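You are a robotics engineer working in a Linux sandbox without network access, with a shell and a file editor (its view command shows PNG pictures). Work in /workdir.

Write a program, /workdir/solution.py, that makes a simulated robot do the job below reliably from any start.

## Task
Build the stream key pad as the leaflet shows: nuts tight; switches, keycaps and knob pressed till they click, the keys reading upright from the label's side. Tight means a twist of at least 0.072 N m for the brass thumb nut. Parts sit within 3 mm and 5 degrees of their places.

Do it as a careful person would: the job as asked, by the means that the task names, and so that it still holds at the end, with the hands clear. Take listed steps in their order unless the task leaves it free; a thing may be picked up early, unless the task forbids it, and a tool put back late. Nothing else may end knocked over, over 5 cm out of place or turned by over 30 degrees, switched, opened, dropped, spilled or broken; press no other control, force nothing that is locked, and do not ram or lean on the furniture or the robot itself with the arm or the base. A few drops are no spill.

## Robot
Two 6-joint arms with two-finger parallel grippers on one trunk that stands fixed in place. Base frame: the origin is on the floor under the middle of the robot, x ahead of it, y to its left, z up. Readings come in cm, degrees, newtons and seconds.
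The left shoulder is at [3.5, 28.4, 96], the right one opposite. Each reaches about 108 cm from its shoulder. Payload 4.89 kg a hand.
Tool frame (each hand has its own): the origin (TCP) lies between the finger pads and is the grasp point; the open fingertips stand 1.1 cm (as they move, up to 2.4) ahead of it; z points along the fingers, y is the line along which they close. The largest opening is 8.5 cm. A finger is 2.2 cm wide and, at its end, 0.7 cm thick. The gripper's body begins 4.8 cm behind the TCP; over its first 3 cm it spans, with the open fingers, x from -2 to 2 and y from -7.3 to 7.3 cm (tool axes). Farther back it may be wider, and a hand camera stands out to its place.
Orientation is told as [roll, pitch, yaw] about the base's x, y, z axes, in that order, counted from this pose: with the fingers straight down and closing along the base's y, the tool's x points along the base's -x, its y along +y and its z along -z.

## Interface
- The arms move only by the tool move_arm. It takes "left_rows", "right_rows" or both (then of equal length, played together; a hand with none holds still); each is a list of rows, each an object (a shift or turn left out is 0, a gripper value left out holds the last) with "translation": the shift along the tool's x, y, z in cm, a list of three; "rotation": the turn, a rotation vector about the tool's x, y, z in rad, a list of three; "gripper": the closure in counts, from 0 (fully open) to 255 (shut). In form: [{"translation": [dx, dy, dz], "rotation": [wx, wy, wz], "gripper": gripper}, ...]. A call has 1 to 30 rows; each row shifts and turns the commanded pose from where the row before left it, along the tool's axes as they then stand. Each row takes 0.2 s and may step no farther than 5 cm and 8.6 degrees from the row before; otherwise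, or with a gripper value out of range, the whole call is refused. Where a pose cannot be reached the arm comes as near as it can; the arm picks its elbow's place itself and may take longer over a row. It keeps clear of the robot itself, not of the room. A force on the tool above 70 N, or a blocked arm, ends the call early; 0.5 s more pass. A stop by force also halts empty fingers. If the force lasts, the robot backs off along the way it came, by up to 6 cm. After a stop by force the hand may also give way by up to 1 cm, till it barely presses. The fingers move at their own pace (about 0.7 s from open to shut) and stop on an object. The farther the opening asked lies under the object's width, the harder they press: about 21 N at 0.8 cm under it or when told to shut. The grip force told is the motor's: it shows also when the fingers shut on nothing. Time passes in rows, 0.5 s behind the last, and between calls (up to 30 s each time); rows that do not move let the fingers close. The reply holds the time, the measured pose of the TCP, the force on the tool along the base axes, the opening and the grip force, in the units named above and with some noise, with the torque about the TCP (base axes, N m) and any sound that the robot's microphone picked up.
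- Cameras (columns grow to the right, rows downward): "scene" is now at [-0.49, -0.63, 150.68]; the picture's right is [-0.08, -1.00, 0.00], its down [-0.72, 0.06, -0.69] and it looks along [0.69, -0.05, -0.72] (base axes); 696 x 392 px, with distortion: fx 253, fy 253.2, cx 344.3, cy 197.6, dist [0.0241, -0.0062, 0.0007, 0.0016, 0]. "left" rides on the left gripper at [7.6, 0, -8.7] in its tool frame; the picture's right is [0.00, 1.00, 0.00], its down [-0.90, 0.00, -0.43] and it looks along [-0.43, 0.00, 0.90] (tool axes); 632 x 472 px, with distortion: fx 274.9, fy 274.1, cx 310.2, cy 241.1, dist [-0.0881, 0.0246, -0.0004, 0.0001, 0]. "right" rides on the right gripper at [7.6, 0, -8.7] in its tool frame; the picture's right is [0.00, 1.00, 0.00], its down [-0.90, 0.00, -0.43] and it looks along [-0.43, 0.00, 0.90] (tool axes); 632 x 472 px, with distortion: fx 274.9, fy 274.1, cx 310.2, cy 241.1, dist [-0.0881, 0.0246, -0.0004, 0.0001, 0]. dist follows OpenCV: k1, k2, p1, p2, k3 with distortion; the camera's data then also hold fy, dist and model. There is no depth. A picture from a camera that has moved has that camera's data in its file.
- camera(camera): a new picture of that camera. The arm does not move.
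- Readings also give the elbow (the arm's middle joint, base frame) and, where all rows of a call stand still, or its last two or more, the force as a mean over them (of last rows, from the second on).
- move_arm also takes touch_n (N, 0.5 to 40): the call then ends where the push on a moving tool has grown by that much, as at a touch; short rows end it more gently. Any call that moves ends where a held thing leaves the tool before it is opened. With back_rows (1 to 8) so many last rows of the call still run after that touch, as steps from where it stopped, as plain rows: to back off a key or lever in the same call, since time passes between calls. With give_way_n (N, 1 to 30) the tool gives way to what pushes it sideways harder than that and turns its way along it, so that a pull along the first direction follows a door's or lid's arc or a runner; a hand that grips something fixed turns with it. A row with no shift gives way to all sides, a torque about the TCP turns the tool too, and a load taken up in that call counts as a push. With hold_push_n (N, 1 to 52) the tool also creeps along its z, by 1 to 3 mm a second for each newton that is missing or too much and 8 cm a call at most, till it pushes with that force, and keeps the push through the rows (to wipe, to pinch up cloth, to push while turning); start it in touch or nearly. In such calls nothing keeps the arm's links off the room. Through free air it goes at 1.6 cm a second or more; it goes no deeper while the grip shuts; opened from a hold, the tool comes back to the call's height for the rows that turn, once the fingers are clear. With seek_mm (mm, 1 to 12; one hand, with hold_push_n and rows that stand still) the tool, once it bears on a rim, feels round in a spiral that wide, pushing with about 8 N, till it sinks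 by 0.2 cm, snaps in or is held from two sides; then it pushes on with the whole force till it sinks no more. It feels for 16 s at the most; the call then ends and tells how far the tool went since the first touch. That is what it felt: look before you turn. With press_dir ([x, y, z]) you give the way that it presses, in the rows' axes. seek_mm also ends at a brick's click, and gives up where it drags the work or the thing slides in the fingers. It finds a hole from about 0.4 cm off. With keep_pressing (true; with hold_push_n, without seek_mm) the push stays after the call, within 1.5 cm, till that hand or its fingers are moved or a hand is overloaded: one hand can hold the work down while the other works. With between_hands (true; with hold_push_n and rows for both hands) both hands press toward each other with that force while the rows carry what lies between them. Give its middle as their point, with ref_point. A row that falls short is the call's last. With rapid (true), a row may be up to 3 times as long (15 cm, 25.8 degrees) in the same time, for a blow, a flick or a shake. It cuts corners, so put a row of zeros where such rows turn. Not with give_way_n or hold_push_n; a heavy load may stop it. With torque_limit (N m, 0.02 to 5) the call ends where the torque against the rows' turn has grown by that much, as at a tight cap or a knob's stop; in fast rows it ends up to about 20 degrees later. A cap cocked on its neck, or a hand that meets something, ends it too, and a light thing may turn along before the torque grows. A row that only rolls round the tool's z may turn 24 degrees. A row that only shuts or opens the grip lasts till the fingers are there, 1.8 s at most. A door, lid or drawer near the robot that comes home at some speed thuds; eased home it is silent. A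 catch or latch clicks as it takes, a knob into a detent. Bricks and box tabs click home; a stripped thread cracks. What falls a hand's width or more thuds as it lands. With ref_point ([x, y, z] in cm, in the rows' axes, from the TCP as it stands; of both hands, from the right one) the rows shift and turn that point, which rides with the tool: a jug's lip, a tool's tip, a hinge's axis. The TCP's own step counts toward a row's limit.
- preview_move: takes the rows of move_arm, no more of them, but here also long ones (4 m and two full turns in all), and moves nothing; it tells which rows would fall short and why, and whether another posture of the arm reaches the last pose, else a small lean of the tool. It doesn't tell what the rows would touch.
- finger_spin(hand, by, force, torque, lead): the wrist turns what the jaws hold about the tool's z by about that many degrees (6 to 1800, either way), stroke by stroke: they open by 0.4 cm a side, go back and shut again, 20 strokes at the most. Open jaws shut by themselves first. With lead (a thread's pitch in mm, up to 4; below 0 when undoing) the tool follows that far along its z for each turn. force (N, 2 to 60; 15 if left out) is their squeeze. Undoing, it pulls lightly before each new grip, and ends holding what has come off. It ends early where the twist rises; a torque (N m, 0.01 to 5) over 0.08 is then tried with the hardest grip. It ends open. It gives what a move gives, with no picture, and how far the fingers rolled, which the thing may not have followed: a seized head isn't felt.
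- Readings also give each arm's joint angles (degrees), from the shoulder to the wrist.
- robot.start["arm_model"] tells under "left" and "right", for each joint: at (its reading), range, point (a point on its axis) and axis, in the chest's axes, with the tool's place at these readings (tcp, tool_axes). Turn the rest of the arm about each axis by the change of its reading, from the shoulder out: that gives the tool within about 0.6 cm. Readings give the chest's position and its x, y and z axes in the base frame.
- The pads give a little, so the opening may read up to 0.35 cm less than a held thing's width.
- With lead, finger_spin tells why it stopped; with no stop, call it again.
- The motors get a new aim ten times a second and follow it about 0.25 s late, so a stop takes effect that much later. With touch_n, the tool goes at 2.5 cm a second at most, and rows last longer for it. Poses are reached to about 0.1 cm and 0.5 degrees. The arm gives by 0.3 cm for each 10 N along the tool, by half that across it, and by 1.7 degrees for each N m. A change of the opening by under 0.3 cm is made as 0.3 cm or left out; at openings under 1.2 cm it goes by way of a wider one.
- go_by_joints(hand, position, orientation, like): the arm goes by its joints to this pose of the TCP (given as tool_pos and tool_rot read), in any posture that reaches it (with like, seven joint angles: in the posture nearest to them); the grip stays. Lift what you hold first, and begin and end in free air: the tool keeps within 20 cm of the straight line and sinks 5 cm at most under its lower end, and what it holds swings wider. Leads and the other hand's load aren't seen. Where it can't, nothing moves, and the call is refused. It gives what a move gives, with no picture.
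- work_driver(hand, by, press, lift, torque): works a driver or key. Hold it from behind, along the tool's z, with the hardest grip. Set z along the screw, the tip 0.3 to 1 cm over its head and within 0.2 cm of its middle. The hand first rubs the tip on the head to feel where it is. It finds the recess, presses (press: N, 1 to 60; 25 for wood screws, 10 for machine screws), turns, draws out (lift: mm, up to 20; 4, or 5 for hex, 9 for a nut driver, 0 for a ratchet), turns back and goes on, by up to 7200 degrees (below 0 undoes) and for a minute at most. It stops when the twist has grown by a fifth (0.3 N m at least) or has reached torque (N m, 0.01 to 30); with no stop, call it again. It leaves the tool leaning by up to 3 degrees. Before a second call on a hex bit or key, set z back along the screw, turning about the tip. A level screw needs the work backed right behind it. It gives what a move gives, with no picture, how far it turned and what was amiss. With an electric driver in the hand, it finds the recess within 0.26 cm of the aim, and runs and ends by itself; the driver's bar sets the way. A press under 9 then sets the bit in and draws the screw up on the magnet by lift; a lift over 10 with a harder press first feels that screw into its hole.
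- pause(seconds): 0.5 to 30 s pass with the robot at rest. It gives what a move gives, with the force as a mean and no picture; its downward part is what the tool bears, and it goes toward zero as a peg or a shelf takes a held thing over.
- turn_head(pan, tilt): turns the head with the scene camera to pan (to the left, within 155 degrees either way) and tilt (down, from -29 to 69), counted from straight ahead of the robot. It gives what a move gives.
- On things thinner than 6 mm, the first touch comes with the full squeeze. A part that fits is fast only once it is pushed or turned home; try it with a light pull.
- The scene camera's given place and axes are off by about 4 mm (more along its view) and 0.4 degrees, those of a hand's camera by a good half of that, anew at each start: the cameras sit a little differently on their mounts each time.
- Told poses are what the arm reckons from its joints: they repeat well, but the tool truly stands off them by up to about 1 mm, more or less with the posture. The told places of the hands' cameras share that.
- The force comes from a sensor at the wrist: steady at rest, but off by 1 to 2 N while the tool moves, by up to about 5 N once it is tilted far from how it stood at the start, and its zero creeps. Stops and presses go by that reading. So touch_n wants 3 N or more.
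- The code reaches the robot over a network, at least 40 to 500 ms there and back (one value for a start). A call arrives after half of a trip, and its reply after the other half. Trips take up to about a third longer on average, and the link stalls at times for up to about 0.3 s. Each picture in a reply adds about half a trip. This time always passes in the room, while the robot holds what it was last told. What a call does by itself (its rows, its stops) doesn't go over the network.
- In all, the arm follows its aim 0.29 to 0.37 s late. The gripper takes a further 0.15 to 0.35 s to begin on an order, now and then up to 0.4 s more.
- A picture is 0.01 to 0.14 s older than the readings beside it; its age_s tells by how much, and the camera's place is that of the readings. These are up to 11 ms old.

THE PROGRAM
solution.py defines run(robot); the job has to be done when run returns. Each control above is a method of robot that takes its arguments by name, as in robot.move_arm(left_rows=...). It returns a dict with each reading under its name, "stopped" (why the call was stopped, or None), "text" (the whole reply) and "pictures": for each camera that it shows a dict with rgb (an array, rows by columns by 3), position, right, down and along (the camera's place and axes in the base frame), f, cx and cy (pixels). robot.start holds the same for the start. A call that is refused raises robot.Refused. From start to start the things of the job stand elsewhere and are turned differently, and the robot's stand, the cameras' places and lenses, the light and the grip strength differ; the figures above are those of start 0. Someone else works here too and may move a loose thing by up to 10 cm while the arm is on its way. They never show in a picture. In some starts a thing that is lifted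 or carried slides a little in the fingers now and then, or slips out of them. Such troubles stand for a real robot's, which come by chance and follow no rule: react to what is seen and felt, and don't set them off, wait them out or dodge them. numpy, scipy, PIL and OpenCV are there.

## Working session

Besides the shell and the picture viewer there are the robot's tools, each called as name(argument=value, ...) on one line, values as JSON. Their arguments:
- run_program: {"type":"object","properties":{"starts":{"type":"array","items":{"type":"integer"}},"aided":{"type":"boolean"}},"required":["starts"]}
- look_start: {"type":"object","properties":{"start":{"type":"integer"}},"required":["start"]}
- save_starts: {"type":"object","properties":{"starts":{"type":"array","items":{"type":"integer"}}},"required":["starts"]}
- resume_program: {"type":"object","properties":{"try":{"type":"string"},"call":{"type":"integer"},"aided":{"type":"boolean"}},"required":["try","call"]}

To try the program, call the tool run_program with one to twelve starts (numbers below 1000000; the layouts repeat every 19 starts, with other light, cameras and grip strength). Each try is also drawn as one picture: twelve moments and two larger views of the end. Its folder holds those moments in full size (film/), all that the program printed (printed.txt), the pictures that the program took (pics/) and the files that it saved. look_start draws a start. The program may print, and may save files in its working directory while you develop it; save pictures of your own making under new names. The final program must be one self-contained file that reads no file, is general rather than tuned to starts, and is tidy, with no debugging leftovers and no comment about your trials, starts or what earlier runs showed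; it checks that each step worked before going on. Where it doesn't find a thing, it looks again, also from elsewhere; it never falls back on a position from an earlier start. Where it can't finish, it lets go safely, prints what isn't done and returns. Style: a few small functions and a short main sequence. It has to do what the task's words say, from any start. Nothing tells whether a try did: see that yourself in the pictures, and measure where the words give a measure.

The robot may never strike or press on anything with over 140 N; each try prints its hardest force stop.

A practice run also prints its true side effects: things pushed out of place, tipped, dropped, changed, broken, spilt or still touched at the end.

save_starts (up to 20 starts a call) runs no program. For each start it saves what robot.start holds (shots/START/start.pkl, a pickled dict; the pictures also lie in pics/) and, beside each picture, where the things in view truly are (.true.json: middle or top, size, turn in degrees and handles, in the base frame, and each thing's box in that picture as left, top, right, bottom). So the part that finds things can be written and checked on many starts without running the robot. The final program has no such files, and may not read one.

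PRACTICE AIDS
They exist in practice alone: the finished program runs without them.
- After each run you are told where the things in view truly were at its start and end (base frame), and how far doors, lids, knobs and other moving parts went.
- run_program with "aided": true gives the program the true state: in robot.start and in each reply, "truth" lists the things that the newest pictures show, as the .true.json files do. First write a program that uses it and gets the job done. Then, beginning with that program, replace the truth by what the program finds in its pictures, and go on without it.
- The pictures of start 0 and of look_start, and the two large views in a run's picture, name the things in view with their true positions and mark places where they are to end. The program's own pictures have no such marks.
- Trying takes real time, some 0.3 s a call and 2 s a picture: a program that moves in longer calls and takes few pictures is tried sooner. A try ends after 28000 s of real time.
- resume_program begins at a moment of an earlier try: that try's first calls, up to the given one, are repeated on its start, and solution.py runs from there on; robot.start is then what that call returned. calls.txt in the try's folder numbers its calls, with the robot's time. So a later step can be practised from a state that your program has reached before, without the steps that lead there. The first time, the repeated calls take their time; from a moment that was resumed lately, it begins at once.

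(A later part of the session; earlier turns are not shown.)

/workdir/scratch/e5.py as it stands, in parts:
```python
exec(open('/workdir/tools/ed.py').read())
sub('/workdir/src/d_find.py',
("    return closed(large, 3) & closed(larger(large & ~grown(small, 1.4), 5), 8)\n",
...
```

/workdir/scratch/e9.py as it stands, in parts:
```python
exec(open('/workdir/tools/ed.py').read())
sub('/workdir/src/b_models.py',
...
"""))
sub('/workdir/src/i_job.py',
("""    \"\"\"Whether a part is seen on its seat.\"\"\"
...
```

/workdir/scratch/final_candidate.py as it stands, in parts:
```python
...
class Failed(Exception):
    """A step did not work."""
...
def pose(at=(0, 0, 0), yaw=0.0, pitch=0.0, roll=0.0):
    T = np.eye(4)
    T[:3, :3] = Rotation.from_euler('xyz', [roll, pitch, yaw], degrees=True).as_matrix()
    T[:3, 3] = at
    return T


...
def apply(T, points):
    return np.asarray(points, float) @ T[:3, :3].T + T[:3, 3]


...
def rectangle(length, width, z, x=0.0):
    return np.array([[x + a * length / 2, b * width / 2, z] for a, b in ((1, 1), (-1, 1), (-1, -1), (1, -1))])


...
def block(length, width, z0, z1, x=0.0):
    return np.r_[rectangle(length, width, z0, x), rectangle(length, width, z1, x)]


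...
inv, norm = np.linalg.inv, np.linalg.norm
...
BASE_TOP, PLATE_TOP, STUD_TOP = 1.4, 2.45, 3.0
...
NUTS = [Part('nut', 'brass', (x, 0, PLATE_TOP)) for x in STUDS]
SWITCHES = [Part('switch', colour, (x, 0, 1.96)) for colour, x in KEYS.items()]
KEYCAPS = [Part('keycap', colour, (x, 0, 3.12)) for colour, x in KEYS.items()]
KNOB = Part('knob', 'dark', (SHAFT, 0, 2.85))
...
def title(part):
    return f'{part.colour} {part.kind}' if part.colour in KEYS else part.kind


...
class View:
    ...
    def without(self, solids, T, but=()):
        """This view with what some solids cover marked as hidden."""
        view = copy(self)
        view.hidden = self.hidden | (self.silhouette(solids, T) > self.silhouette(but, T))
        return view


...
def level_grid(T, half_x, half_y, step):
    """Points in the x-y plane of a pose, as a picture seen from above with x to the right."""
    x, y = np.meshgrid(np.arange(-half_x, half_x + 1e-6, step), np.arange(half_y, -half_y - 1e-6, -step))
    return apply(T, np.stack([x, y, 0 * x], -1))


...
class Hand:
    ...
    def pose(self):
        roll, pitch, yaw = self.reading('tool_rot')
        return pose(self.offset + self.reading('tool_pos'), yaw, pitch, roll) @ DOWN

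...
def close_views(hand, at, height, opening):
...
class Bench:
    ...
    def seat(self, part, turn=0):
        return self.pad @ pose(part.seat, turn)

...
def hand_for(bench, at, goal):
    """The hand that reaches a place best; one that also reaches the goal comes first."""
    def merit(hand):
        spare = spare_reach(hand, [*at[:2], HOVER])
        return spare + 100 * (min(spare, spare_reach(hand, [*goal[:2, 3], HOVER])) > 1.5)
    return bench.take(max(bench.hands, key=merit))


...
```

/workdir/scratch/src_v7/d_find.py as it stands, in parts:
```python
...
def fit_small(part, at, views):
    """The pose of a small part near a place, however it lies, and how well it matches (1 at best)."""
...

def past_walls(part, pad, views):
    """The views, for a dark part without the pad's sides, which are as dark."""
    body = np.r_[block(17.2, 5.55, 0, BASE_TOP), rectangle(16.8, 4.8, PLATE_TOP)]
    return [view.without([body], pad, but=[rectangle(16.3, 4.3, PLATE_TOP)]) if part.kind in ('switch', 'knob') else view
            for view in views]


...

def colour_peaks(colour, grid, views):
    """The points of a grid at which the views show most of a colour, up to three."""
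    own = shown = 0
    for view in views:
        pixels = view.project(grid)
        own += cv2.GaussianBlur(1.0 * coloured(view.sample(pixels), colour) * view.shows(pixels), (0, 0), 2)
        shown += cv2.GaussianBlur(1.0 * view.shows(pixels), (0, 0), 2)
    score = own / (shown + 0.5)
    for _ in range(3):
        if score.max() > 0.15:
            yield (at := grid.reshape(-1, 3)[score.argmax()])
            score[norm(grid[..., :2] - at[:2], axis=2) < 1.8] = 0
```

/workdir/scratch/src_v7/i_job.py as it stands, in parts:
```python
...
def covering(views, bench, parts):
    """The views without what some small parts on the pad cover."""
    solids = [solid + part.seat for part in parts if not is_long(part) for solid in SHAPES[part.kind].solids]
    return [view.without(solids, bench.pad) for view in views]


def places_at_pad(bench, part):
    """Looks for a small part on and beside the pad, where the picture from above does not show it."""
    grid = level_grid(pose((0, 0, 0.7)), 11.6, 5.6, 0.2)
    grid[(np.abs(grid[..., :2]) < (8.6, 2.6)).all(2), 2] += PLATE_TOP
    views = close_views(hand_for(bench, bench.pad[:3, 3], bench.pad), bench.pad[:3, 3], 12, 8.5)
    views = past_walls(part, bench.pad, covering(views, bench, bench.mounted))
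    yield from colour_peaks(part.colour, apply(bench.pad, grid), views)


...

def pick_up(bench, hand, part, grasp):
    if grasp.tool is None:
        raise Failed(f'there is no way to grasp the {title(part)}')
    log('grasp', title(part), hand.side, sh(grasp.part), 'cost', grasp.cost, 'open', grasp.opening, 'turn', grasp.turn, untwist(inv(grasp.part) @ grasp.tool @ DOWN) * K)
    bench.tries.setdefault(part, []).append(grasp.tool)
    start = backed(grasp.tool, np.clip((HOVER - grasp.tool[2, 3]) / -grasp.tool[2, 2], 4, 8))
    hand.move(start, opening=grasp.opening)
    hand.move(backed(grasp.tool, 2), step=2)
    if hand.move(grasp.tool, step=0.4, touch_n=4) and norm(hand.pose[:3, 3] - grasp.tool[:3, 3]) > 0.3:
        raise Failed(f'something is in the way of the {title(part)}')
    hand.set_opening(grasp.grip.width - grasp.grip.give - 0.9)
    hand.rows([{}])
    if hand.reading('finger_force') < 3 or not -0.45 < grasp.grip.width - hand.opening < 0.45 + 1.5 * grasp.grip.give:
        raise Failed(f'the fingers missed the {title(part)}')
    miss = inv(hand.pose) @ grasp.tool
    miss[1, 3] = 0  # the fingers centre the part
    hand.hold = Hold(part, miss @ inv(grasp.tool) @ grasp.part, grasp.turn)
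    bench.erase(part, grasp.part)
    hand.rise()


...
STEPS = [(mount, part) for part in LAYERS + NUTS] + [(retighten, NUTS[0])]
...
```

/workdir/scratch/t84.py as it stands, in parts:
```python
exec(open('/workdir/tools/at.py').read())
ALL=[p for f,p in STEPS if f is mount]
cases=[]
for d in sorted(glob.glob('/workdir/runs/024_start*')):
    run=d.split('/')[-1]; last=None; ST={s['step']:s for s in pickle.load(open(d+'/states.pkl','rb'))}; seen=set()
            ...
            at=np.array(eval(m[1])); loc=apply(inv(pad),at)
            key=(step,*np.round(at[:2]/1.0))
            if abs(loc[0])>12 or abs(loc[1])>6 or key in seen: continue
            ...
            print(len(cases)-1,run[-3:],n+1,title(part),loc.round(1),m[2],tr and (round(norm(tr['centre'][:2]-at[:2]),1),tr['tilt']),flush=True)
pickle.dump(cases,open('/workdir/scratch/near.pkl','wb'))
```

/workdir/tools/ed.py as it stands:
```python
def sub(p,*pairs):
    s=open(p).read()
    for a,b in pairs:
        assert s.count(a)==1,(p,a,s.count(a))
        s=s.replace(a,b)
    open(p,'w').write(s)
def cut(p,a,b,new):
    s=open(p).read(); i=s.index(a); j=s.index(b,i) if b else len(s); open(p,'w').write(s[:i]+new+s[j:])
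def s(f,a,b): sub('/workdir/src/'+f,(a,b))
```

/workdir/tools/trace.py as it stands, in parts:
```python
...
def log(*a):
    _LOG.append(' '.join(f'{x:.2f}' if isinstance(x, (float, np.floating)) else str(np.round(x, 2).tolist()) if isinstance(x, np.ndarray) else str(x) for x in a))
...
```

```bash
cd /workdir && for s in 135 136 140 145; do echo == $s; grep -n "STEP\|TROUBLE\|grasp \|place\|sits" runs/026_start$s/log.txt | cut -c1-170 | grep -B6 -A9 TROUBLE; done | head -190
```

```text
== 135
367:grasp red switch left [82.43, 4.5, 72.67] y-29.8 t0.0 cost 0.55 open 2.90 turn 0 [-0.0, 0.0, 3.06, 0.0, -0.0, -0.0]
398:sits red switch [0.09, 0.0, -0.02, 0.0, -0.0, -0.01] 0.77 0.88 1
399:STEP 7 blue switch call 315 clock 944.50
409:place [62.92, -7.0, 73.1] no
425:place [66.09, 7.99, 73.1] no
437:place [93.23, -4.97, 73.1] no
446:TROUBLE Failed('the blue switch is not where it was seen')
475:place [64.56, -0.69, 73.1] found
476:grasp blue switch right [64.24, -0.55, 72.73] y47.0 t0.0 cost 0.21 open 2.90 turn 180 [0.0, 0.0, 3.06, -0.0, -0.0, -0.0]
507:sits blue switch [0.02, -0.01, 0.0, -0.0, -0.0, 0.17] 0.83 0.86 1
508:STEP 8 yellow switch call 398 clock 1103.60
516:place [66.85, -14.82, 73.1] found
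517:grasp yellow switch right [66.53, -14.59, 72.71] y55.6 t0.0 cost 0.31 open 2.90 turn 180 [0.0, -0.0, 3.06, 0.0, -0.0, -0.0]
548:sits yellow switch [-0.03, -0.01, -0.01, 0.0, -0.0, -0.24] 0.83 0.81 1
549:STEP 9 red keycap call 428 clock 1157.00
557:place [70.12, -9.03, 73.1] found
== 136
166:STEP 2 plate call 142 clock 258.10
174:grasp plate left [73.49, 14.53, 73.41] y-89.7 t0.0 cost 1.04 open 6.20 turn 0 [0.0, 0.0, 2.1, -0.0, -0.0, 0.0]
201:sits plate [0.0, -0.0, 0.01, -0.81, 0.08, 0.01] 0.87
202:STEP 3 nut call 169 clock 304.60
212:place [96.08, -36.1, 73.1] found
213:grasp nut right [96.19, -36.04, 72.08] y3.5 t0.0 cost 0.09 open 3.25 turn 160 [0.0, -0.0, 2.65, -0.0, -0.0, -20.0]
219:TROUBLE Failed('the fingers missed the nut')
249:sits nut [-0.16, 0.01, 0.47, -0.0, -0.0, 0.0] 0.16 0.00 1
255:sits nut [-0.09, 0.03, 0.04, 0.0, 0.0, 0.0] 0.18 0.00 1
271:place [102.98, -36.71, 73.1] found
272:grasp nut right [103.14, -36.62, 72.13] y127.4 t0.0 cost 12.40 open 3.25 turn None [0.69, 0.58, 2.41, -36.44, -13.26, -136.01]
292:place [85.98, -4.52, 73.2] found
293:grasp nut right [86.0, -4.52, 72.77] y51.7 t0.0 cost 0.00 open 3.25 turn 180 [-0.0, 0.0, 2.65, -0.0, -0.0, -40.0]
321:sits nut [0.06, -0.01, -0.06, -0.0, -0.0, -0.0] 0.84 0.87 1
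322:STEP 4 nut call 269 clock 639.70
330:place [69.1, -4.88, 73.1] no
== 140
3:STEP 0 foam call 2 clock 0
67:grasp base left [84.26, 6.45, 72.56] y17.3 t0.0 cost 0.18 open 6.95 turn 0 [-0.0, 0.0, 2.46, 0.0, -0.0, -0.0]
100:grasp foam left [84.5, 29.56, 73.49] y-91.4 t0.0 cost 0.65 open 6.16 turn 180 [0.0, 0.0, 2.11, 0.0, 0.0, 180.01]
108:TROUBLE Failed('the foam has slipped out of the fingers')
149:grasp foam left [75.21, 10.71, 72.68] y-141.9 t0.0 cost 4.05 open 6.16 turn 180 [0.0, 0.0, 2.26, 0.0, 0.0, 180.01]
180:sits foam [0.05, -0.0, 0.07, -0.65, -0.18, -0.08] 0.83
181:STEP 1 circuit board call 160 clock 243.20
189:grasp circuit board left [76.52, 29.59, 73.49] y-91.4 t0.0 cost 0.69 open 6.16 turn 0 [0.0, -0.0, 1.86, 0.0, -0.0, 0.0]
197:TROUBLE Failed('the circuit board has slipped out of the fingers')
238:grasp circuit board left [75.08, 22.95, 73.43] y-69.6 t5.3 cost 3.36 open 6.16 turn 0 [3.0, -0.0, 1.86, 0.0, -0.0, 0.0]
265:sits circuit board [0.05, 0.04, 0.08, -1.81, -0.45, 0.16] 0.77
266:STEP 2 plate call 231 clock 342.70
274:grasp plate left [68.54, 29.59, 73.49] y-91.3 t0.0 cost 0.69 open 6.20 turn 0 [0.0, 0.0, 2.1, 0.0, -0.0, -0.0]
304:sits plate [0.0, 0.0, 0.02, -0.11, -0.3, 0.02] 0.83
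305:STEP 3 nut call 260 clock 382.60
315:place [89.33, -9.38, 73.1] found
316:grasp nut right [89.06, -9.13, 72.65] y0.0 t0.0 cost 0.01 open 3.25 turn 340 [-0.0, 0.0, 2.65, 0.0, -0.0, 20.0]
344:sits nut [-0.09, 0.01, -0.11, -0.0, 0.0, 0.0] 0.66 0.88 1
345:STEP 4 nut call 291 clock 595.50
362:place [92.71, 18.95, 73.1] found
363:grasp nut left [92.84, 19.68, 71.95] y103.9 t0.0 cost 0.01 open 3.25 turn 60 [-0.0, 0.0, 2.65, -0.0, -0.0, -100.01]
382:TROUBLE Failed('the nut is not between the fingers')
411:sits nut [0.21, 0.04, 0.37, -0.0, 0.0, 0.0] 0.17 0.10 1
417:sits nut [-0.06, 0.05, 0.38, -0.0, -0.0, 0.0] 0.17 0.16 1
438:place [82.18, -0.65, 73.42] found
439:grasp nut right [81.95, -0.66, 74.05] y71.2 t180.0 cost 44.15 open 3.20 turn None [-0.0, -0.0, -1.41, 158.77, 84.83, -0.0]
459:place [80.82, -8.69, 73.84] found
460:grasp nut right [80.34, -7.92, 73.97] y138.9 t180.0 cost 44.15 open 3.20 turn None [-0.0, 0.0, -1.41, -84.65, -158.87, -0.0]
480:place [80.82, -8.69, 73.84] found
481:grasp nut right [80.33, -7.97, 73.99] y50.2 t180.0 cost 44.87 open 3.20 turn None [-0.0, 0.0, -1.41, 169.24, -61.34, -0.0]
501:place [80.82, -8.7, 73.84] found
--
522:place [81.02, -9.05, 73.23] found
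523:grasp nut right [80.38, -8.93, 74.02] y-1.7 t180.0 cost 45.71 open 3.20 turn None [-0.0, -0.0, -1.41, 167.32, 66.4, -0.0]
543:place [80.82, -8.7, 73.85] found
544:grasp nut right [80.3, -7.8, 73.99] y137.8 t180.0 cost 48.11 open 3.20 turn None [-0.0, 0.0, -1.41, -140.05, -113.09, 0.0]
564:place [80.82, -8.69, 73.84] found
565:grasp nut right [80.39, -7.82, 74.0] y-174.1 t180.0 cost 48.73 open 3.20 turn None [0.0, -0.0, -1.41, -55.42, 171.27, -0.0]
578:TROUBLE Failed('the nut cannot be taken the right way')
606:sits nut [0.16, 0.01, 0.43, -0.0, 0.0, 0.0] 0.13 0.00 1
612:sits nut [0.04, 0.03, -0.02, 0.0, -0.0, -0.0] 0.13 0.00 1
626:place [80.64, -8.04, 73.1] found
627:grasp nut right [80.45, -7.88, 74.01] y0.3 t180.0 cost 51.93 open 3.20 turn None [0.0, -0.0, -1.41, -109.96, 142.53, -0.0]
649:place [74.8, 6.36, 73.85] no
667:place [67.69, 11.07, 73.1] no
675:place [60.67, 10.54, 73.1] no
676:TROUBLE Failed('the nut is not where it was seen')
703:sits nut [0.26, 0.03, 0.24, 0.0, 0.0, -0.0] 0.13 0.00 1
709:sits nut [0.05, 0.08, -0.04, -0.0, -0.0, -0.0] 0.14 0.00 1
732:place [66.5, 8.51, 73.1] found
733:grasp nut left [66.27, 8.9, 74.04] y55.8 t180.0 cost 44.31 open 3.20 turn None [-0.0, 0.0, -1.41, -175.45, -40.26, 0.0]
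753:place [74.74, 5.76, 73.84] found
754:grasp nut left [74.06, 5.11, 74.07] y-32.4 t180.0 cost 43.40 open 3.25 turn None [-1.08, 0.39, -1.14, -166.5, 29.36, 44.61]
774:place [74.66, 5.69, 73.72] found
775:grasp nut left [74.81, 6.15, 73.67] y100.3 t91.1 cost 18.61 open 3.25 turn None [-1.57, -0.04, 1.72, 90.8, 1.17, -153.89]
795:place [74.94, 5.97, 73.31] found
== 145
103:sits foam [0.01, 0.0, 0.15, -2.79, -0.13, -0.07] 0.88
104:STEP 1 circuit board call 93 clock 142.70
112:grasp circuit board left [80.45, 13.33, 73.52] y-87.9 t0.0 cost 1.04 open 6.16 turn 0 [0.0, 0.0, 1.86, -0.0, -0.0, -0.0]
139:sits circuit board [0.02, -0.0, 0.06, 0.51, -0.29, 0.1] 0.80
140:STEP 2 plate call 120 clock 188.90
148:grasp plate left [72.45, 13.0, 73.53] y-87.8 t0.0 cost 1.02 open 6.20 turn 0 [-0.0, 0.0, 2.1, 0.0, -0.0, -0.0]
158:TROUBLE Failed('the plate has slipped out of the fingers')
231:TROUBLE Failed('the right arm fell short')
334:grasp plate right [74.01, -6.53, 72.82] y70.1 t0.0 cost 9.16 open 6.20 turn None [-7.0, -0.0, 2.1, 0.0, -0.0, 0.0]
356:grasp plate left [72.36, 13.17, 73.55] y-87.3 t0.0 cost 4.11 open 6.20 turn 0 [-1.5, 0.0, 2.1, -0.0, -0.0, 0.0]
383:sits plate [0.0, 0.0, 0.01, -0.25, -0.1, 0.01] 0.90
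384:STEP 3 nut call 331 clock 549.40
394:place [93.23, -12.68, 73.1] found
395:grasp nut right [92.83, -12.33, 72.75] y41.0 t0.0 cost 11.41 open 3.25 turn None [-0.36, 0.3, 2.59, -5.24, -14.39, -39.77]
415:place [84.81, -16.14, 73.2] found
416:grasp nut right [84.84, -16.2, 72.77] y-82.0 t0.0 cost 0.01 open 3.25 turn 200 [0.0, 0.0, 2.65, 0.0, -0.0, 100.01]
444:sits nut [-0.03, 0.08, -0.07, -0.0, -0.0, -0.0] 0.82 0.88 1
--
511:STEP 5 nut call 427 clock 1042.90
517:sits nut [-0.04, 0.08, -0.06, -0.0, -0.0, 0.0] 0.85 0.87 1
523:STEP 6 red switch call 436 clock 1079.10
531:place [72.59, -19.14, 73.1] no
539:place [95.4, -24.25, 73.1] no
549:place [59.7, 40.9, 73.1] no
558:TROUBLE Failed('the red switch is not where it was seen')
595:place [72.71, -26.07, 73.1] found
596:grasp red switch right [72.31, -25.65, 72.74] y54.3 t0.0 cost 0.32 open 2.90 turn 90 [-0.0, 0.0, 3.06, -0.0, -0.0, -90.01]
603:TROUBLE Failed('the red switch has slipped out of the fingers')
631:sits red switch [-0.06, -0.08, 0.07, 0.0, -0.0, 0.54] 0.38 0.00 1
637:sits red switch [0.22, 0.01, -0.61, 0.0, -0.0, 0.85] 0.47 0.00 1
658:place [74.89, -20.63, 73.1] found
659:grasp red switch right [75.03, -21.04, 73.65] y-145.6 t101.9 cost 19.88 open 2.90 turn None [-0.03, 2.14, 1.5, -56.24, 55.6, 77.78]
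686:place [86.16, -12.88, 73.38] found
687:grasp red switch right [86.28, -13.16, 72.77] y13.9 t0.0 cost 0.22 open 2.90 turn 0 [0.0, 0.0, 3.06, -0.0, -0.0, -0.0]
718:sits red switch [0.09, -0.06, 0.01, -0.0, 0.0, -0.43] 0.74 0.82 1
719:STEP 7 blue switch call 582 clock 1310.30
734:place [68.79, -24.89, 73.1] found
```

```bash
cd /workdir && python3 tools/at.py 2.2 200,130,420,330 3 '026_start144:held \[0.12, 0.0, -0.0, 0.0, -1.38:0:2' '026_start144:held \[0.12, 0.0, -0.0, 0.0, -1.38:0:1' '026_start144:held \[0.12, 0.0, -0.0, 0.0, -1.38:0:0' '026_start144:place \[78.69:0:2' '026_start144:place \[78.69:0:1' '026_start144:place \[78.69:0:0'; grep -h "^held" runs/026_start144/log.txt; grep -h -A12 "^held.* 1\.[0-9]*$\|^held.* 2\.[0-9]*$" runs/02[16]_start*/log.txt | grep "^held\|^clicked\|^down" | paste -sd' ' | sed 's/held/\nheld/g' | awk '{print $2,$8,$9,$11,$12,$13,$17,$18,$19}' | sort -t'[' -k2 -g | awk 'NR<12 || NR>200'
```

```text
held [-0.04, -0.01, -0.05, -0.6, 0.08, -0.32] 0.91 3.60
held [-0.01, -0.0, 0.01, -0.14, -0.04, -0.28] 0.87 4.80
held [0.01, 0.01, 0.01, 0.14, 0.08, -0.02] 0.93 4.80
held [0.05, 0.0, -0.0, -0.0, -0.91, -0.0] 0.85 1.88
held [0.05, 0.0, -0.0, -0.0, -0.79, -0.0] 0.80 1.88
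held [0.1, -0.0, -0.0, 0.0, 1.16, -0.0] 0.82 1.48
held [0.05, -0.0, -0.0, 0.0, 0.96, -0.0] 0.86 1.48
held [0.17, -0.0, -0.0, 0.0, 0.6, -0.0] 0.79 1.55
held [0.15, -0.0, -0.0, -0.0, 0.59, 0.0] 0.81 1.48
held [0.13, 0.0, -0.0, 0.0, -1.18, -0.0] 0.84 1.48
held [0.08, 0.0, -0.0, 0.0, -1.08, -0.0] 0.98 1.76
held [0.12, 0.0, -0.0, 0.0, -1.38, -0.0] 0.98 1.76
        
[-0.2, 0.75 1.58      
[-0.11, 0.89 1.73 [0.04, 0.04, -0.28, clicked True 0.13
[-0.08, 0.88 1.44 [-0.01, -0.01, -0.14, clicked True 0.03
[-0.07, 0.95 1.73 [-0.01, 0.01, -0.31, clicked True 0.21
[-0.06, 0.91 1.79 [0.02, -0.03, -0.42,   
[-0.06, 0.93 1.44 [0.05, 0.02, -0.2, clicked True -0.03
[-0.05, 0.84 1.21 [-0.04, -0.02, -1.32,   
[-0.05, 0.86 1.18 [-0.0, -0.04, -0.1,   
[-0.05, 0.97 1.44 [0.02, -0.02, -0.15, clicked True 0.04
[-0.05, 0.99 1.69 [0.03, 0.01, -0.3, clicked True 0.18
[0.08, 0.99 1.75 [0.01, -0.03, -0.62,   
[0.08, 1.00 1.73 [-0.01, -0.02, -0.19, clicked True 0.09
[0.09, 0.81 1.76 [-0.03, 0.0, -0.09, clicked True -0.05
[0.09, 0.89 1.82 [-0.0, 0.03, -0.33,   
[0.09, 0.93 1.72 [0.01, 0.03, -0.21, clicked True 0.09
[0.09, 0.93 1.75 [0.02, 0.05, -0.7,   
[0.09, 0.95 1.75 [0.0, -0.01, -0.66,   
[0.1, 0.82 1.48 [0.0, 0.01, -0.27, clicked False 0.23
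[0.1, 0.84 1.89 [0.02, 0.04, -0.4,   
[0.1, 0.88 1.80 [-0.03, -0.07, -0.36,   
[0.1, 0.90 1.70 [-0.09, 0.01, -0.32, clicked True -0.00
[0.1, 0.96 2.18 [-0.06, -0.01, -0.54, clicked False -0.14
[0.1, 0.99 1.75 [-0.04, 0.0, -0.72,   
[0.12, 0.89 1.48 [-0.07, -0.01, -0.04, clicked True -0.09
[0.12, 0.98 1.76 [0.08, -0.0, -0.22, clicked False 0.17
[0.13, 0.82 1.85 [-0.05, 0.04, -0.24,   
[0.13, 0.82 1.86 [-0.0, -0.07, -0.27,   
[0.13, 0.84 1.48 [-0.06, -0.03, -0.11, clicked True -0.18
[0.13, 0.93 1.72 [0.0, 0.01, -0.13, clicked True 0.02
[0.14, 0.88 1.76 [-0.03, 0.04, -0.1, clicked True -0.01
[0.15, 0.81 1.48      
[0.17, 0.79 1.55      
```

View /workdir/scratch/a.png

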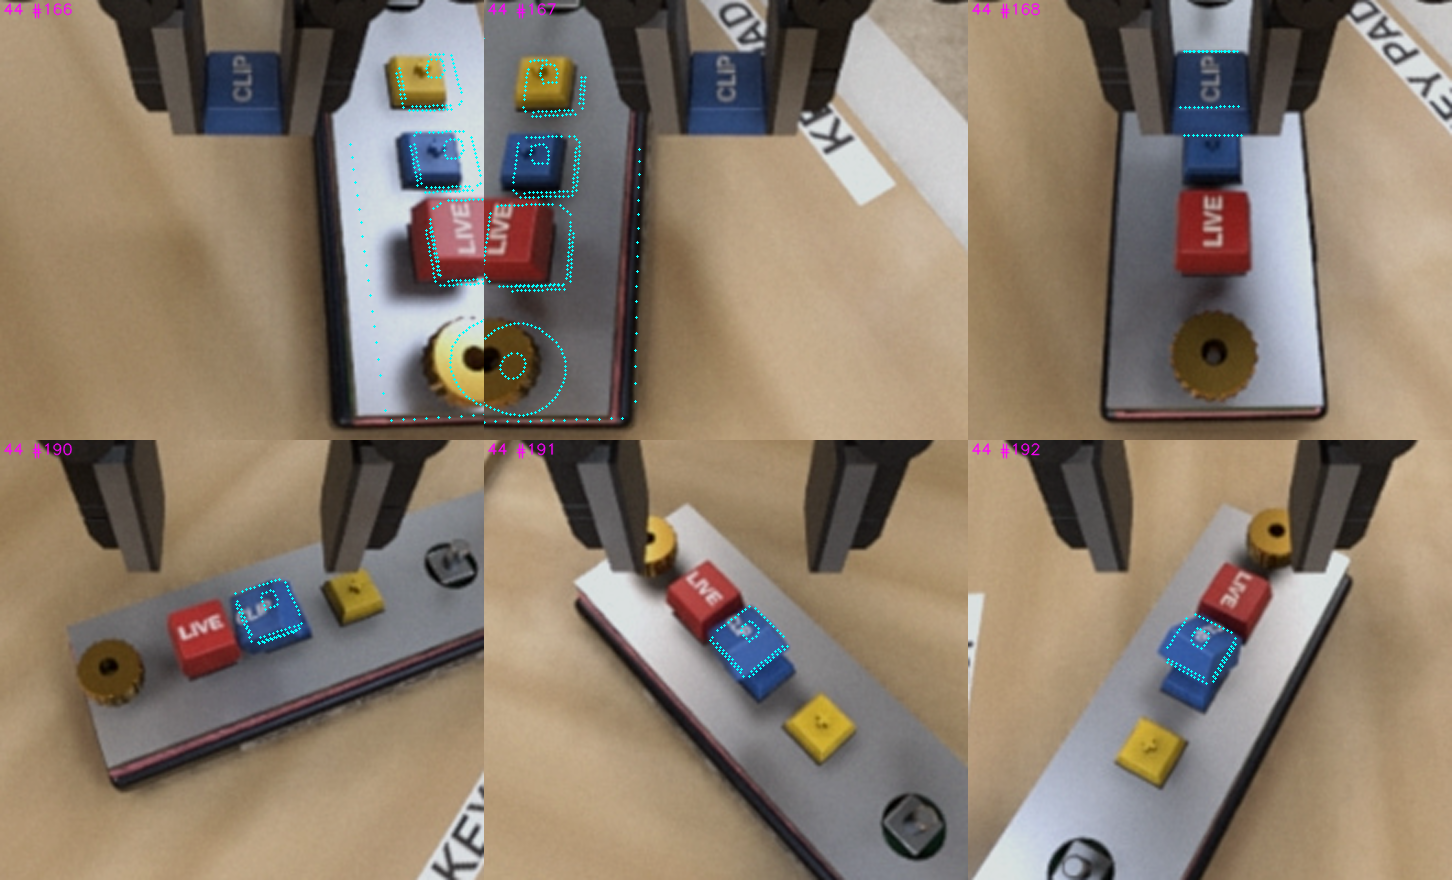

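```bash
cd /workdir && grep -h "sought\|seek_mm" runs/02*/log.txt | cut -c1-260 | head -20; cat > scratch/e2.py <<'E'
exec(open('/workdir/tools/ed.py').read())
cut('/workdir/src/d_find.py','def past_walls','def colour_peaks','')
cut('/workdir/src/i_job.py','def places_at_pad','def pick_up','''def past_walls(views, bench, part):
    """The views, for a dark part without the pad's sides, which are as dark."""
    body = np.r_[block(17.2, 5.55, 0, BASE_TOP), rectangle(16.8, 4.8, PLATE_TOP)]
    return [view.without([body], bench.pad, but=[rectangle(16.3, 4.3, PLATE_TOP)]) if part.kind in ('switch', 'knob') else view
            for view in views]


def places_at_pad(bench, part):
    """Looks for a small part on and beside the pad, where the picture from above does not show it."""
    grid = level_grid(pose((0, 0, 0.7)), 11.6, 5.6, 0.2)
    grid[(np.abs(grid[..., :2]) < (8.6, 2.6)).all(2), 2] += PLATE_TOP
    views = close_views(hand_for(bench, bench.pad[:3, 3], bench.pad), bench.pad[:3, 3], 12, 8.5)
    views = past_walls(covering(views, bench, bench.mounted), bench, part)
    yield from colour_peaks(part.colour, apply(bench.pad, grid), views)


def match_small(bench, part, at, views):
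    """The pose of a small part near a place, and its score. On the pad it may lie behind the mounted parts or over them."""
    on_pad = (np.abs(apply(inv(bench.pad), at)[:2]) < (9, 3)).all()
    sights = [covering(views, bench, bench.mounted)] + [views] * int(on_pad)
    return max((fit_small(part, at, past_walls(sight, bench, part)) for sight in sights), key=lambda found: found[1])


def identify(bench, part, at, views):
    """The pose of a small part, if it is this one that lies near a place and not one of the others."""
    T, score = match_small(bench, part, at, views)
    if any(other.kind == part.kind and norm(T[:3, 3] - bench.seat(other)[:3, 3]) < 1 for other in bench.mounted):
        return None
    rivals = (match_small(bench, other, at, views) for other in [NUTS[0], KNOB] + SWITCHES + KEYCAPS if other[:2] != part[:2])
    if score > 0.82 or score > 0.5 and all(other < score or norm(R[:2, 3] - T[:2, 3]) > 1.6 for R, other in rivals):
        return T


def locate_small(bench, part):
    """Finds a loose small part from close by, one that was lost first at the pad. Returns the hand that saw it and its pose."""
    places = bench.places(part), places_at_pad(bench, part)
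    for at in chain(bench.set_aside, *(places[::-1] if part in bench.homes else places)):
        hand = hand_for(bench, at, bench.seat(part))
        T = identify(bench, part, at, close_views(hand, at, 7.3, 3.6))
        log('place', at, 'found' if T is not None else 'no')
        if T is not None:
            return hand, T
    raise Failed(f'the {title(part)} is not where it was seen')


''')
E
python3 scratch/e2.py; python3 - <<'E'
s=open('/workdir/scratch/t84.py').read()
s=s.replace("sorted(glob.glob('/workdir/runs/024_start*'))","sorted(glob.glob('/workdir/runs/026_start14[045]'))").replace("ALL=[p for f,p in STEPS if f is mount]","ALL=[p for f,p in STEPS]").replace("near.pkl","near2.pkl").replace("key=(step,*np.round(at[:2]/1.0))","key=(step,*np.round(at[:2]/0.2))")
open('/workdir/scratch/t87.py','w').write(s)
E
python3 scratch/t87.py
```

```text
  #133 266.2 l {'hold_push_n': 8,'seek_mm': 3} [79.67,-5.62,76.42] [0.5,0.5,-109.2] F[2.3,-1.0,1.6] Tz0.0 w3.53 18.6 the left tool went since the first touch: [-0.02,0.01,0.02] / stopped in row 5 (left hand): it sank and bears again,or is held from two sides; 
sought [0.04, -0.04, -0.21, -0.62, -0.03, 0.16]
  #207 406.3 l {'hold_push_n': 8,'seek_mm': 3} [80.92,-1.79,77.21] [-0.9,-0.3,71.3] F[1.0,-0.1,3.5] Tz0.07 w1.21 35.4 the left tool went since the first touch: [0.12,0.19,-1.25] / stopped in row 5 (left hand): it sank and bears again,or is held from two sides;
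sought [-0.22, -0.11, 0.36, 0.26, 0.09, -0.29]
  #308 548.0 l {'hold_push_n': 8,'seek_mm': 3} [77.13,-5.7,77.35] [-0.7,0.7,57.4] F[-0.3,-0.8,0.7] Tz0.02 w4.81 34.9 the left tool went since the first touch: [-0.02,-0.17,-0.91] / stopped in row 5 (left hand): it sank and bears again,or is held from two sides
sought [0.1, -0.13, -0.5, 0.56, 0.82, 2.38]
  #191 344.4 l {'hold_push_n': 8,'seek_mm': 3} [73.05,7.92,76.43] [-0.2,0.9,-45.1] F[0.7,0.4,0.2] Tz0.07 w3.67 12.0 the left tool went since the first touch: [0.0,0.04,-0.79] / stopped in row 5 (left hand): it sank and bears again,or is held from two sides; th
sought [0.01, 0.07, -0.23, -0.21, 0.54, -0.14]
  #175 317.3 r {'hold_push_n': 8,'seek_mm': 3} [74.88,3.5,76.55] [2.9,0.0,-26.1] F[-3.6,5.3,8.7] Tz-0.41 w3.59 14.5 the right tool went since the first touch: [-0.14,0.4,0.01]
sought [0.26, 0.32, -0.41, -0.08, 0.68, -4.22]
  #149 264.0 l {'hold_push_n': 8,'seek_mm': 3} [75.31,7.37,76.42] [0.1,1.7,-30.1] F[-0.9,-0.7,0.9] Tz0.02 w3.65 15.7 the left tool went since the first touch: [-0.36,0.2,-1.49] / stopped in row 5 (left hand): it sank and bears again,or is held from two sides; 
sought [0.35, 0.03, -0.18, -0.14, 0.11, 0.02]
  #108 190.6 l {'hold_push_n': 8,'seek_mm': 3} [71.72,-1.97,76.36] [0.0,0.6,0.3] F[0.3,0.2,2.7] Tz0.09 w3.71 12.6 the left tool went since the first touch: [-0.11,0.08,-0.56] / stopped in row 5 (left hand): it sank and bears again,or is held from two sides; th
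sought [0.07, 0.03, -0.23, -0.01, 0.58, -0.68]
  #398 1142.4 r {'hold_push_n': 10,'seek_mm': 3} [68.24,-1.41,78.59] [0.4,-1.0,59.0] F[1.7,1.3,1.2] Tz0.02 w1.66 20.4 the right tool went since the first touch: [-0.03,-0.25,0.02] / heard: pop / stopped in row 5 (right hand): it sank and bears again,or is held
sought [0.19, -0.09, -0.34, -0.4, -1.0, -0.38]
  #486 1160.2 r {'hold_push_n': 10,'seek_mm': 3} [71.82,0.83,78.4] [-0.4,0.9,32.4] F[-1.1,-2.5,-0.2] Tz0.0 w1.73 36.8 the right tool went since the first touch: [-0.02,0.03,-0.1] / heard: snap / stopped in row 5 (right hand): it sank and bears again,or is held
sought [-0.01, 0.03, -0.21, 0.4, 0.9, 0.18]
  #368 992.8 r {'hold_push_n': 10,'seek_mm': 3} [67.84,-4.31,78.5] [-0.3,0.8,14.2] F[-1.7,-1.4,-0.8] Tz0.0 w1.68 16.8 the right tool went since the first touch: [0.02,0.04,-0.1] / heard: snap / stopped in row 5 (right hand): it sank and bears again,or is held 
sought [-0.08, 0.05, -0.17, 0.3, 0.8, 0.08]
0 140 438 nut [10.4  0.   0.7] found None
1 144 777 blue keycap [-3.5 -0.2  3.1] found None
2 144 832 blue keycap [-3.5 -0.4  3.1] no None
3 144 881 blue keycap [-3.3 -0.2  3.1] no None
4 144 930 blue keycap [-3.3  0.6  3.1] no None
5 144 979 blue keycap [-3.3  0.4  3.1] no None
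```

```bash
cd /workdir && grep -l "heard: pop" runs/02*/log.txt runs/01*/log.txt; f=$(grep -l "#398 1142.4" runs/02*/log.txt); echo $f; grep -B14 -A12 "#398 1142.4" $f | cut -c1-330; grep -B8 -A22 "clicked False 0.23" runs/026_start144/log.txt | cut -c1-200; grep -h "^clicked False" runs/02[146]*/log.txt | sort | uniq -c | tail -32 | paste -sd' '
```

```text
runs/021_start116/log.txt
runs/021_start124/log.txt
runs/024_start127/log.txt
runs/013_start72/log.txt
runs/014_start79/log.txt
runs/021_start116/log.txt
  #389 1123.2 r  [63.98,1.35,80.22] [0.2,-0.2,59.0] F[1.2,0.0,0.1] Tz0.01 w1.73 20.7 
  #390 shot 112
  #391 1125.5 r  [72.54,-3.83,80.26] [0.2,-0.2,59.0] F[0.5,0.8,0.2] Tz0.02 w1.73 21.0 
  #392 shot 113
track [0.02, -0.03, -0.0, -0.0, -0.0, -0.26] 0.69 z 72.70
  #393 1129.5 r  [68.29,-1.16,80.19] [0.0,0.2,58.4] F[1.2,-0.2,0.0] Tz0.01 w1.73 20.6 
  #394 shot 114
held [0.02, -0.0, -0.0, 0.0, 1.43, -0.0] 0.92 1.73
legend [0.7400000095367432, 0.23000000417232513, 0.41999998688697815, 0.23000000417232513]
  #395 1131.4 r  [68.3,-1.15,80.35] [0.0,0.2,58.4] F[0.6,0.7,-0.4] Tz0.02 w1.73 20.7 
  #396 1134.2 r {'touch_n': 3} [68.25,-1.17,78.58] [0.0,0.2,58.4] F[0.6,0.5,1.5] Tz0.03 w1.73 20.7 stopped in row 10 (right hand): touch
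down [-0.02, 0.02, -0.33, -0.0, 0.2, 0.22]
  #397 1136.1 r {'hold_push_n': 6} [68.27,-1.17,78.56] [0.0,0.2,58.4] F[-0.3,-0.1,5.2] Tz0.02 w1.73 20.5 
pushed 0.31
  #398 1142.4 r {'hold_push_n': 10,'seek_mm': 3} [68.24,-1.41,78.59] [0.4,-1.0,59.0] F[1.7,1.3,1.2] Tz0.02 w1.66 20.4 the right tool went since the first touch: [-0.03,-0.25,0.02] / heard: pop / stopped in row 5 (right hand): it sank and bears again,or is held from two sides; the commanded pose is now the measured one
sought [0.19, -0.09, -0.34, -0.4, -1.0, -0.38]
  #399 1144.3 r {'hold_push_n': 15} [68.28,-1.34,78.45] [0.4,-1.1,59.0] F[-2.2,1.5,14.7] Tz0.04 w1.66 20.2 heard: snap,snap
clicked True 0.20
  #400 1145.5 r  [68.28,-1.34,78.45] [0.4,-1.1,59.0] F[-2.3,1.3,15.0] Tz0.03 w1.66 20.4 
  #401 1147.5 r  [68.28,-1.33,78.45] [0.4,-0.9,59.0] F[0.7,-0.1,0.4] Tz0.03 w3.01 0.0 
  #402 1149.1 r  [68.28,-1.47,80.29] [0.4,-0.9,59.0] F[1.1,0.2,-0.4] Tz0.02 w3.01 0.0 
  #403 1150.4 r  [68.27,-1.38,80.9] [0.3,-0.9,59.0] F[0.7,0.0,-1.0] Tz0.01 w3.01 0.0 
  #404 1152.0 r  [64.0,1.44,80.18] [-0.1,0.0,58.5] F[1.3,-0.2,0.5] Tz0.01 w3.01 0.1 
  #405 shot 115
  #406 1154.2 r  [72.52,-3.76,80.22] [0.0,0.0,58.5] F[0.2,0.6,-0.1] Tz0.02 w3.01 0.1 
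  #407 shot 116
track [-0.05, 0.06, -0.03, -0.0, -0.0, 0.84] 0.75 z 72.67
held [0.1, -0.0, -0.0, 0.0, 1.16, -0.0] 0.82 1.48
  #299 861.5 r  [79.42,-5.09,79.82] [0.0,0.0,58.2] F[0.0,0.2,0.2] Tz0.01 w1.48 28.0 
  #300 864.2 r {'touch_n': 3} [79.44,-5.1,77.99] [0.1,0.0,58.2] F[-0.4,0.4,0.4] Tz0.01 w1.48 27.4 stopped in row 10 (right hand): touch
down [0.0, 0.01, -0.27, -0.1, 0.0, -0.11]
  #301 866.0 r {'hold_push_n': 6} [79.44,-5.09,77.97] [0.0,0.0,58.2] F[-2.3,-0.6,6.9] Tz0.01 w1.48 27.8 
pushed 0.25
  #302 867.7 r {'hold_push_n': 15} [79.44,-5.08,77.95] [0.0,0.1,58.2] F[-8.1,-1.9,21.2] Tz0.02 w1.48 28.1 
  #303 868.7 r  [79.44,-5.07,77.95] [0.0,0.1,58.2] F[-5.1,-0.9,15.5] Tz0.02 w1.48 28.6 
clicked False 0.23
  #304 870.5 r  [79.44,-5.09,77.87] [0.0,0.0,58.2] F[-0.6,0.7,0.2] Tz0.0 w2.76 0.1 
  #305 871.9 r  [79.43,-5.1,79.73] [0.0,0.0,58.2] F[0.0,0.4,-0.9] Tz-0.02 w2.76 0.1 
  #306 873.1 r  [79.44,-5.09,80.37] [0.0,0.0,58.2] F[-0.1,0.0,-0.7] Tz-0.02 w2.76 0.1 
  #307 874.5 r  [83.74,-7.72,80.29] [0.0,0.0,57.7] F[-0.1,0.4,-0.2] Tz0.0 w3.08 0.0 
  #308 shot 91
  #309 876.2 r  [75.25,-2.4,80.16] [-0.1,-0.1,58.2] F[-0.3,0.5,0.2] Tz0.0 w3.08 0.0 
  #310 shot 92
track [-0.08, 0.01, 0.08, -0.0, -0.0, -0.01] 0.73 z 72.78
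sits red switch [0.02, -0.02, 0.04, -0.0, -0.0, -0.54] 0.66 0.82 1
  #311 878.9 r  [79.52,-5.0,80.01] [0.0,0.0,58.2] F[-0.1,0.2,-0.1] Tz-0.01 w0.0 27.2 
  #312 881.1 r {'touch_n': 3} [79.55,-4.97,78.69] [-0.1,-0.1,58.2] F[-0.5,-0.1,1.2] Tz0.01 w0.0 23.9 stopped in row 8 (right hand): touch
top 0.15
  #313 882.9 r {'hold_push_n': 32} [79.61,-4.92,78.52] [-0.4,-0.2,58.2] F[-6.9,-3.8,31.5] Tz0.0 w0.0 24.1 heard: snap
pressed -0.02 True
  #314 884.0 r  [79.54,-4.91,79.25] [0.0,0.0,58.2] F[-0.3,0.0,-0.1] Tz0.0 w0.0 27.5 
  #315 885.2 r  [79.61,-4.94,81.03] [-0.4,-0.2,57.7] F[-0.5,0.2,-0.3] Tz-0.03 w0.0 26.9 
STEP 7 blue switch call 315 clock 885.20
  #316 887.4 r  [76.52,-24.15,80.33] [0.2,-0.1,73.2] F[-0.2,0.0,0.6] Tz-0.01 w3.6 0.1 
  #317 shot 93
  #318 890.5 r  [76.56,-24.18,80.38] [-0.1,0.0,3.5] F[-0.1,0.1,0.2] Tz-0.02 w3.6 0.0 
  #319 shot 94
  #320 893.7 r  [76.63,-24.15,80.3] [0.0,-0.2,-66.6] F[0.2,0.4,0.2] Tz0.0 w3.6 0.1 
      4 clicked False -0.01       1 clicked False -0.03       2 clicked False -0.04       1 clicked False -0.05       1 clicked False -0.06       1 clicked False -0.09       2 clicked False -0.10       1 clicked False -0.11       1 clicked False -0.12       2 clicked False -0.13       2 clicked False -0.14       1 clicked False 0.00       2 clicked False 0.01       1 clicked False 0.02       1 clicked False 0.03       1 clicked False 0.04       2 clicked False 0.05       1 clicked False 0.06       2 clicked False 0.08       1 clicked False 0.17       1 clicked False 0.23
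```

```bash
cd /workdir && for f in runs/021_start124 runs/013_start72 runs/014_start79; do echo $f; grep -B5 -A4 "heard: pop" $f/log.txt | cut -c1-260; done; grep -h "^pushed" runs/02[146]*/log.txt | grep -v "\[" | awk '{print $2}' | sort -g | awk '{a[NR]=$1} END{print NR, a[1], a[int(NR*.1)], a[int(NR/2)], a[int(NR*.9)], a[NR-4],a[NR-3],a[NR-2],a[NR-1], a[NR]}'
```

```text
runs/021_start124
  #707 1530.7 l  [77.34,-6.09,80.3] [0.3,0.0,44.9] F[1.2,0.8,-0.2] Tz0.0 w1.73 19.7 
  #708 1533.4 l {'touch_n': 3} [77.4,-6.14,78.5] [-0.1,0.3,44.4] F[1.3,1.0,1.3] Tz0.0 w1.73 20.1 stopped in row 11 (left hand): touch
down [0.0, -0.03, -0.28, 0.1, 0.3, 0.34]
  #709 1535.2 l {'hold_push_n': 6} [77.42,-6.14,78.49] [-0.2,0.3,44.4] F[0.4,1.3,5.7] Tz0.0 w1.73 19.6 
pushed 0.27
  #710 1542.0 l {'hold_push_n': 10,'seek_mm': 3} [77.15,-6.07,78.5] [-1.1,-0.3,44.4] F[3.6,1.2,0.9] Tz-0.01 w1.73 19.5 the left tool went since the first touch: [-0.24,0.07,0.03] / heard: pop / stopped in row 5 (left hand): it sank and bears again,or is held f
sought [0.13, 0.19, -0.28, 1.1, -0.3, 0.34]
  #711 1543.8 l {'hold_push_n': 15} [77.28,-6.09,78.36] [-1.3,-0.4,44.5] F[1.3,2.4,14.3] Tz0.01 w1.73 20.0 heard: snap,snap
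clicked True 0.14
  #712 1544.8 l  [77.28,-6.09,78.36] [-1.3,-0.4,44.5] F[1.5,2.6,14.2] Tz0.0 w1.73 19.9 
runs/013_start72
  #544 1397.5 r  [73.29,4.08,80.53] [-0.1,-0.2,149.0] F[0.3,-0.6,-1.6] Tz-0.02 w1.59 20.6 
  #545 1400.1 r {'touch_n': 3} [73.3,4.06,79.09] [-0.2,-0.1,149.0] F[2.9,-0.5,-1.2] Tz0.01 w1.59 21.0 stopped in row 9 (right hand): touch
down [0.1, 0.0, -0.63, 0.2, -0.1, -0.07]
  #546 1402.1 r {'hold_push_n': 6} [73.32,4.09,78.82] [0.1,0.4,149.0] F[2.1,-0.3,4.7] Tz-0.01 w1.59 20.8 
pushed 0.36
  #547 1410.4 r {'hold_push_n': 10,'seek_mm': 3} [73.42,4.36,78.95] [0.9,0.6,149.0] F[-1.2,-1.1,0.9] Tz-0.01 w1.59 20.7 the right tool went since the first touch: [0.1,0.23,0.14] / heard: pop / stopped in row 5 (right hand): it sank and bears again,or is held 
sought [0.05, -0.32, -0.49, -0.9, 0.6, -0.06]
  #548 1412.5 r {'hold_push_n': 15} [73.44,4.33,78.84] [0.8,0.6,148.9] F[-4.3,-2.9,14.1] Tz-0.03 w1.59 20.4 heard: snap
clicked True 0.38
  #549 1413.7 r  [73.45,4.33,78.84] [0.8,0.6,148.9] F[-4.3,-3.1,14.1] Tz-0.02 w1.59 20.5 
runs/014_start79
  #511 1180.0 r  [76.69,-4.48,80.27] [0.1,-0.1,59.1] F[-0.8,-0.6,0.0] Tz0.0 w1.73 21.2 
  #512 1182.6 r {'touch_n': 3} [76.72,-4.48,78.57] [0.1,0.0,59.1] F[-1.2,-1.3,1.2] Tz0.0 w1.73 20.9 stopped in row 10 (right hand): touch
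down [0.01, -0.01, -0.37, -0.1, 0.0, -0.21]
  #513 1184.4 r {'hold_push_n': 6} [76.72,-4.47,78.56] [0.0,-0.1,59.1] F[-1.9,-1.8,5.9] Tz0.0 w1.73 21.3 
pushed 0.36
  #514 1190.5 r {'hold_push_n': 10,'seek_mm': 3} [76.59,-4.68,78.59] [-0.1,-1.2,59.2] F[0.8,-0.1,0.6] Tz0.0 w1.73 20.7 the right tool went since the first touch: [-0.13,-0.2,0.04] / heard: pop / stopped in row 5 (right hand): it sank and bears again,or is held
sought [0.25, 0.0, -0.39, 0.1, -1.2, -0.31]
  #515 1192.3 r {'hold_push_n': 15} [76.63,-4.56,78.43] [-0.1,-1.3,59.3] F[-3.5,0.0,15.4] Tz0.0 w1.73 21.1 heard: snap,snap
clicked True 0.23
  #516 1193.2 r  [76.63,-4.56,78.43] [-0.1,-1.3,59.3] F[-3.4,0.1,15.5] Tz0.01 w1.73 20.9 
185 -0.11 0.01 0.13 0.42 0.67 0.68 0.69 0.81 0.83
```

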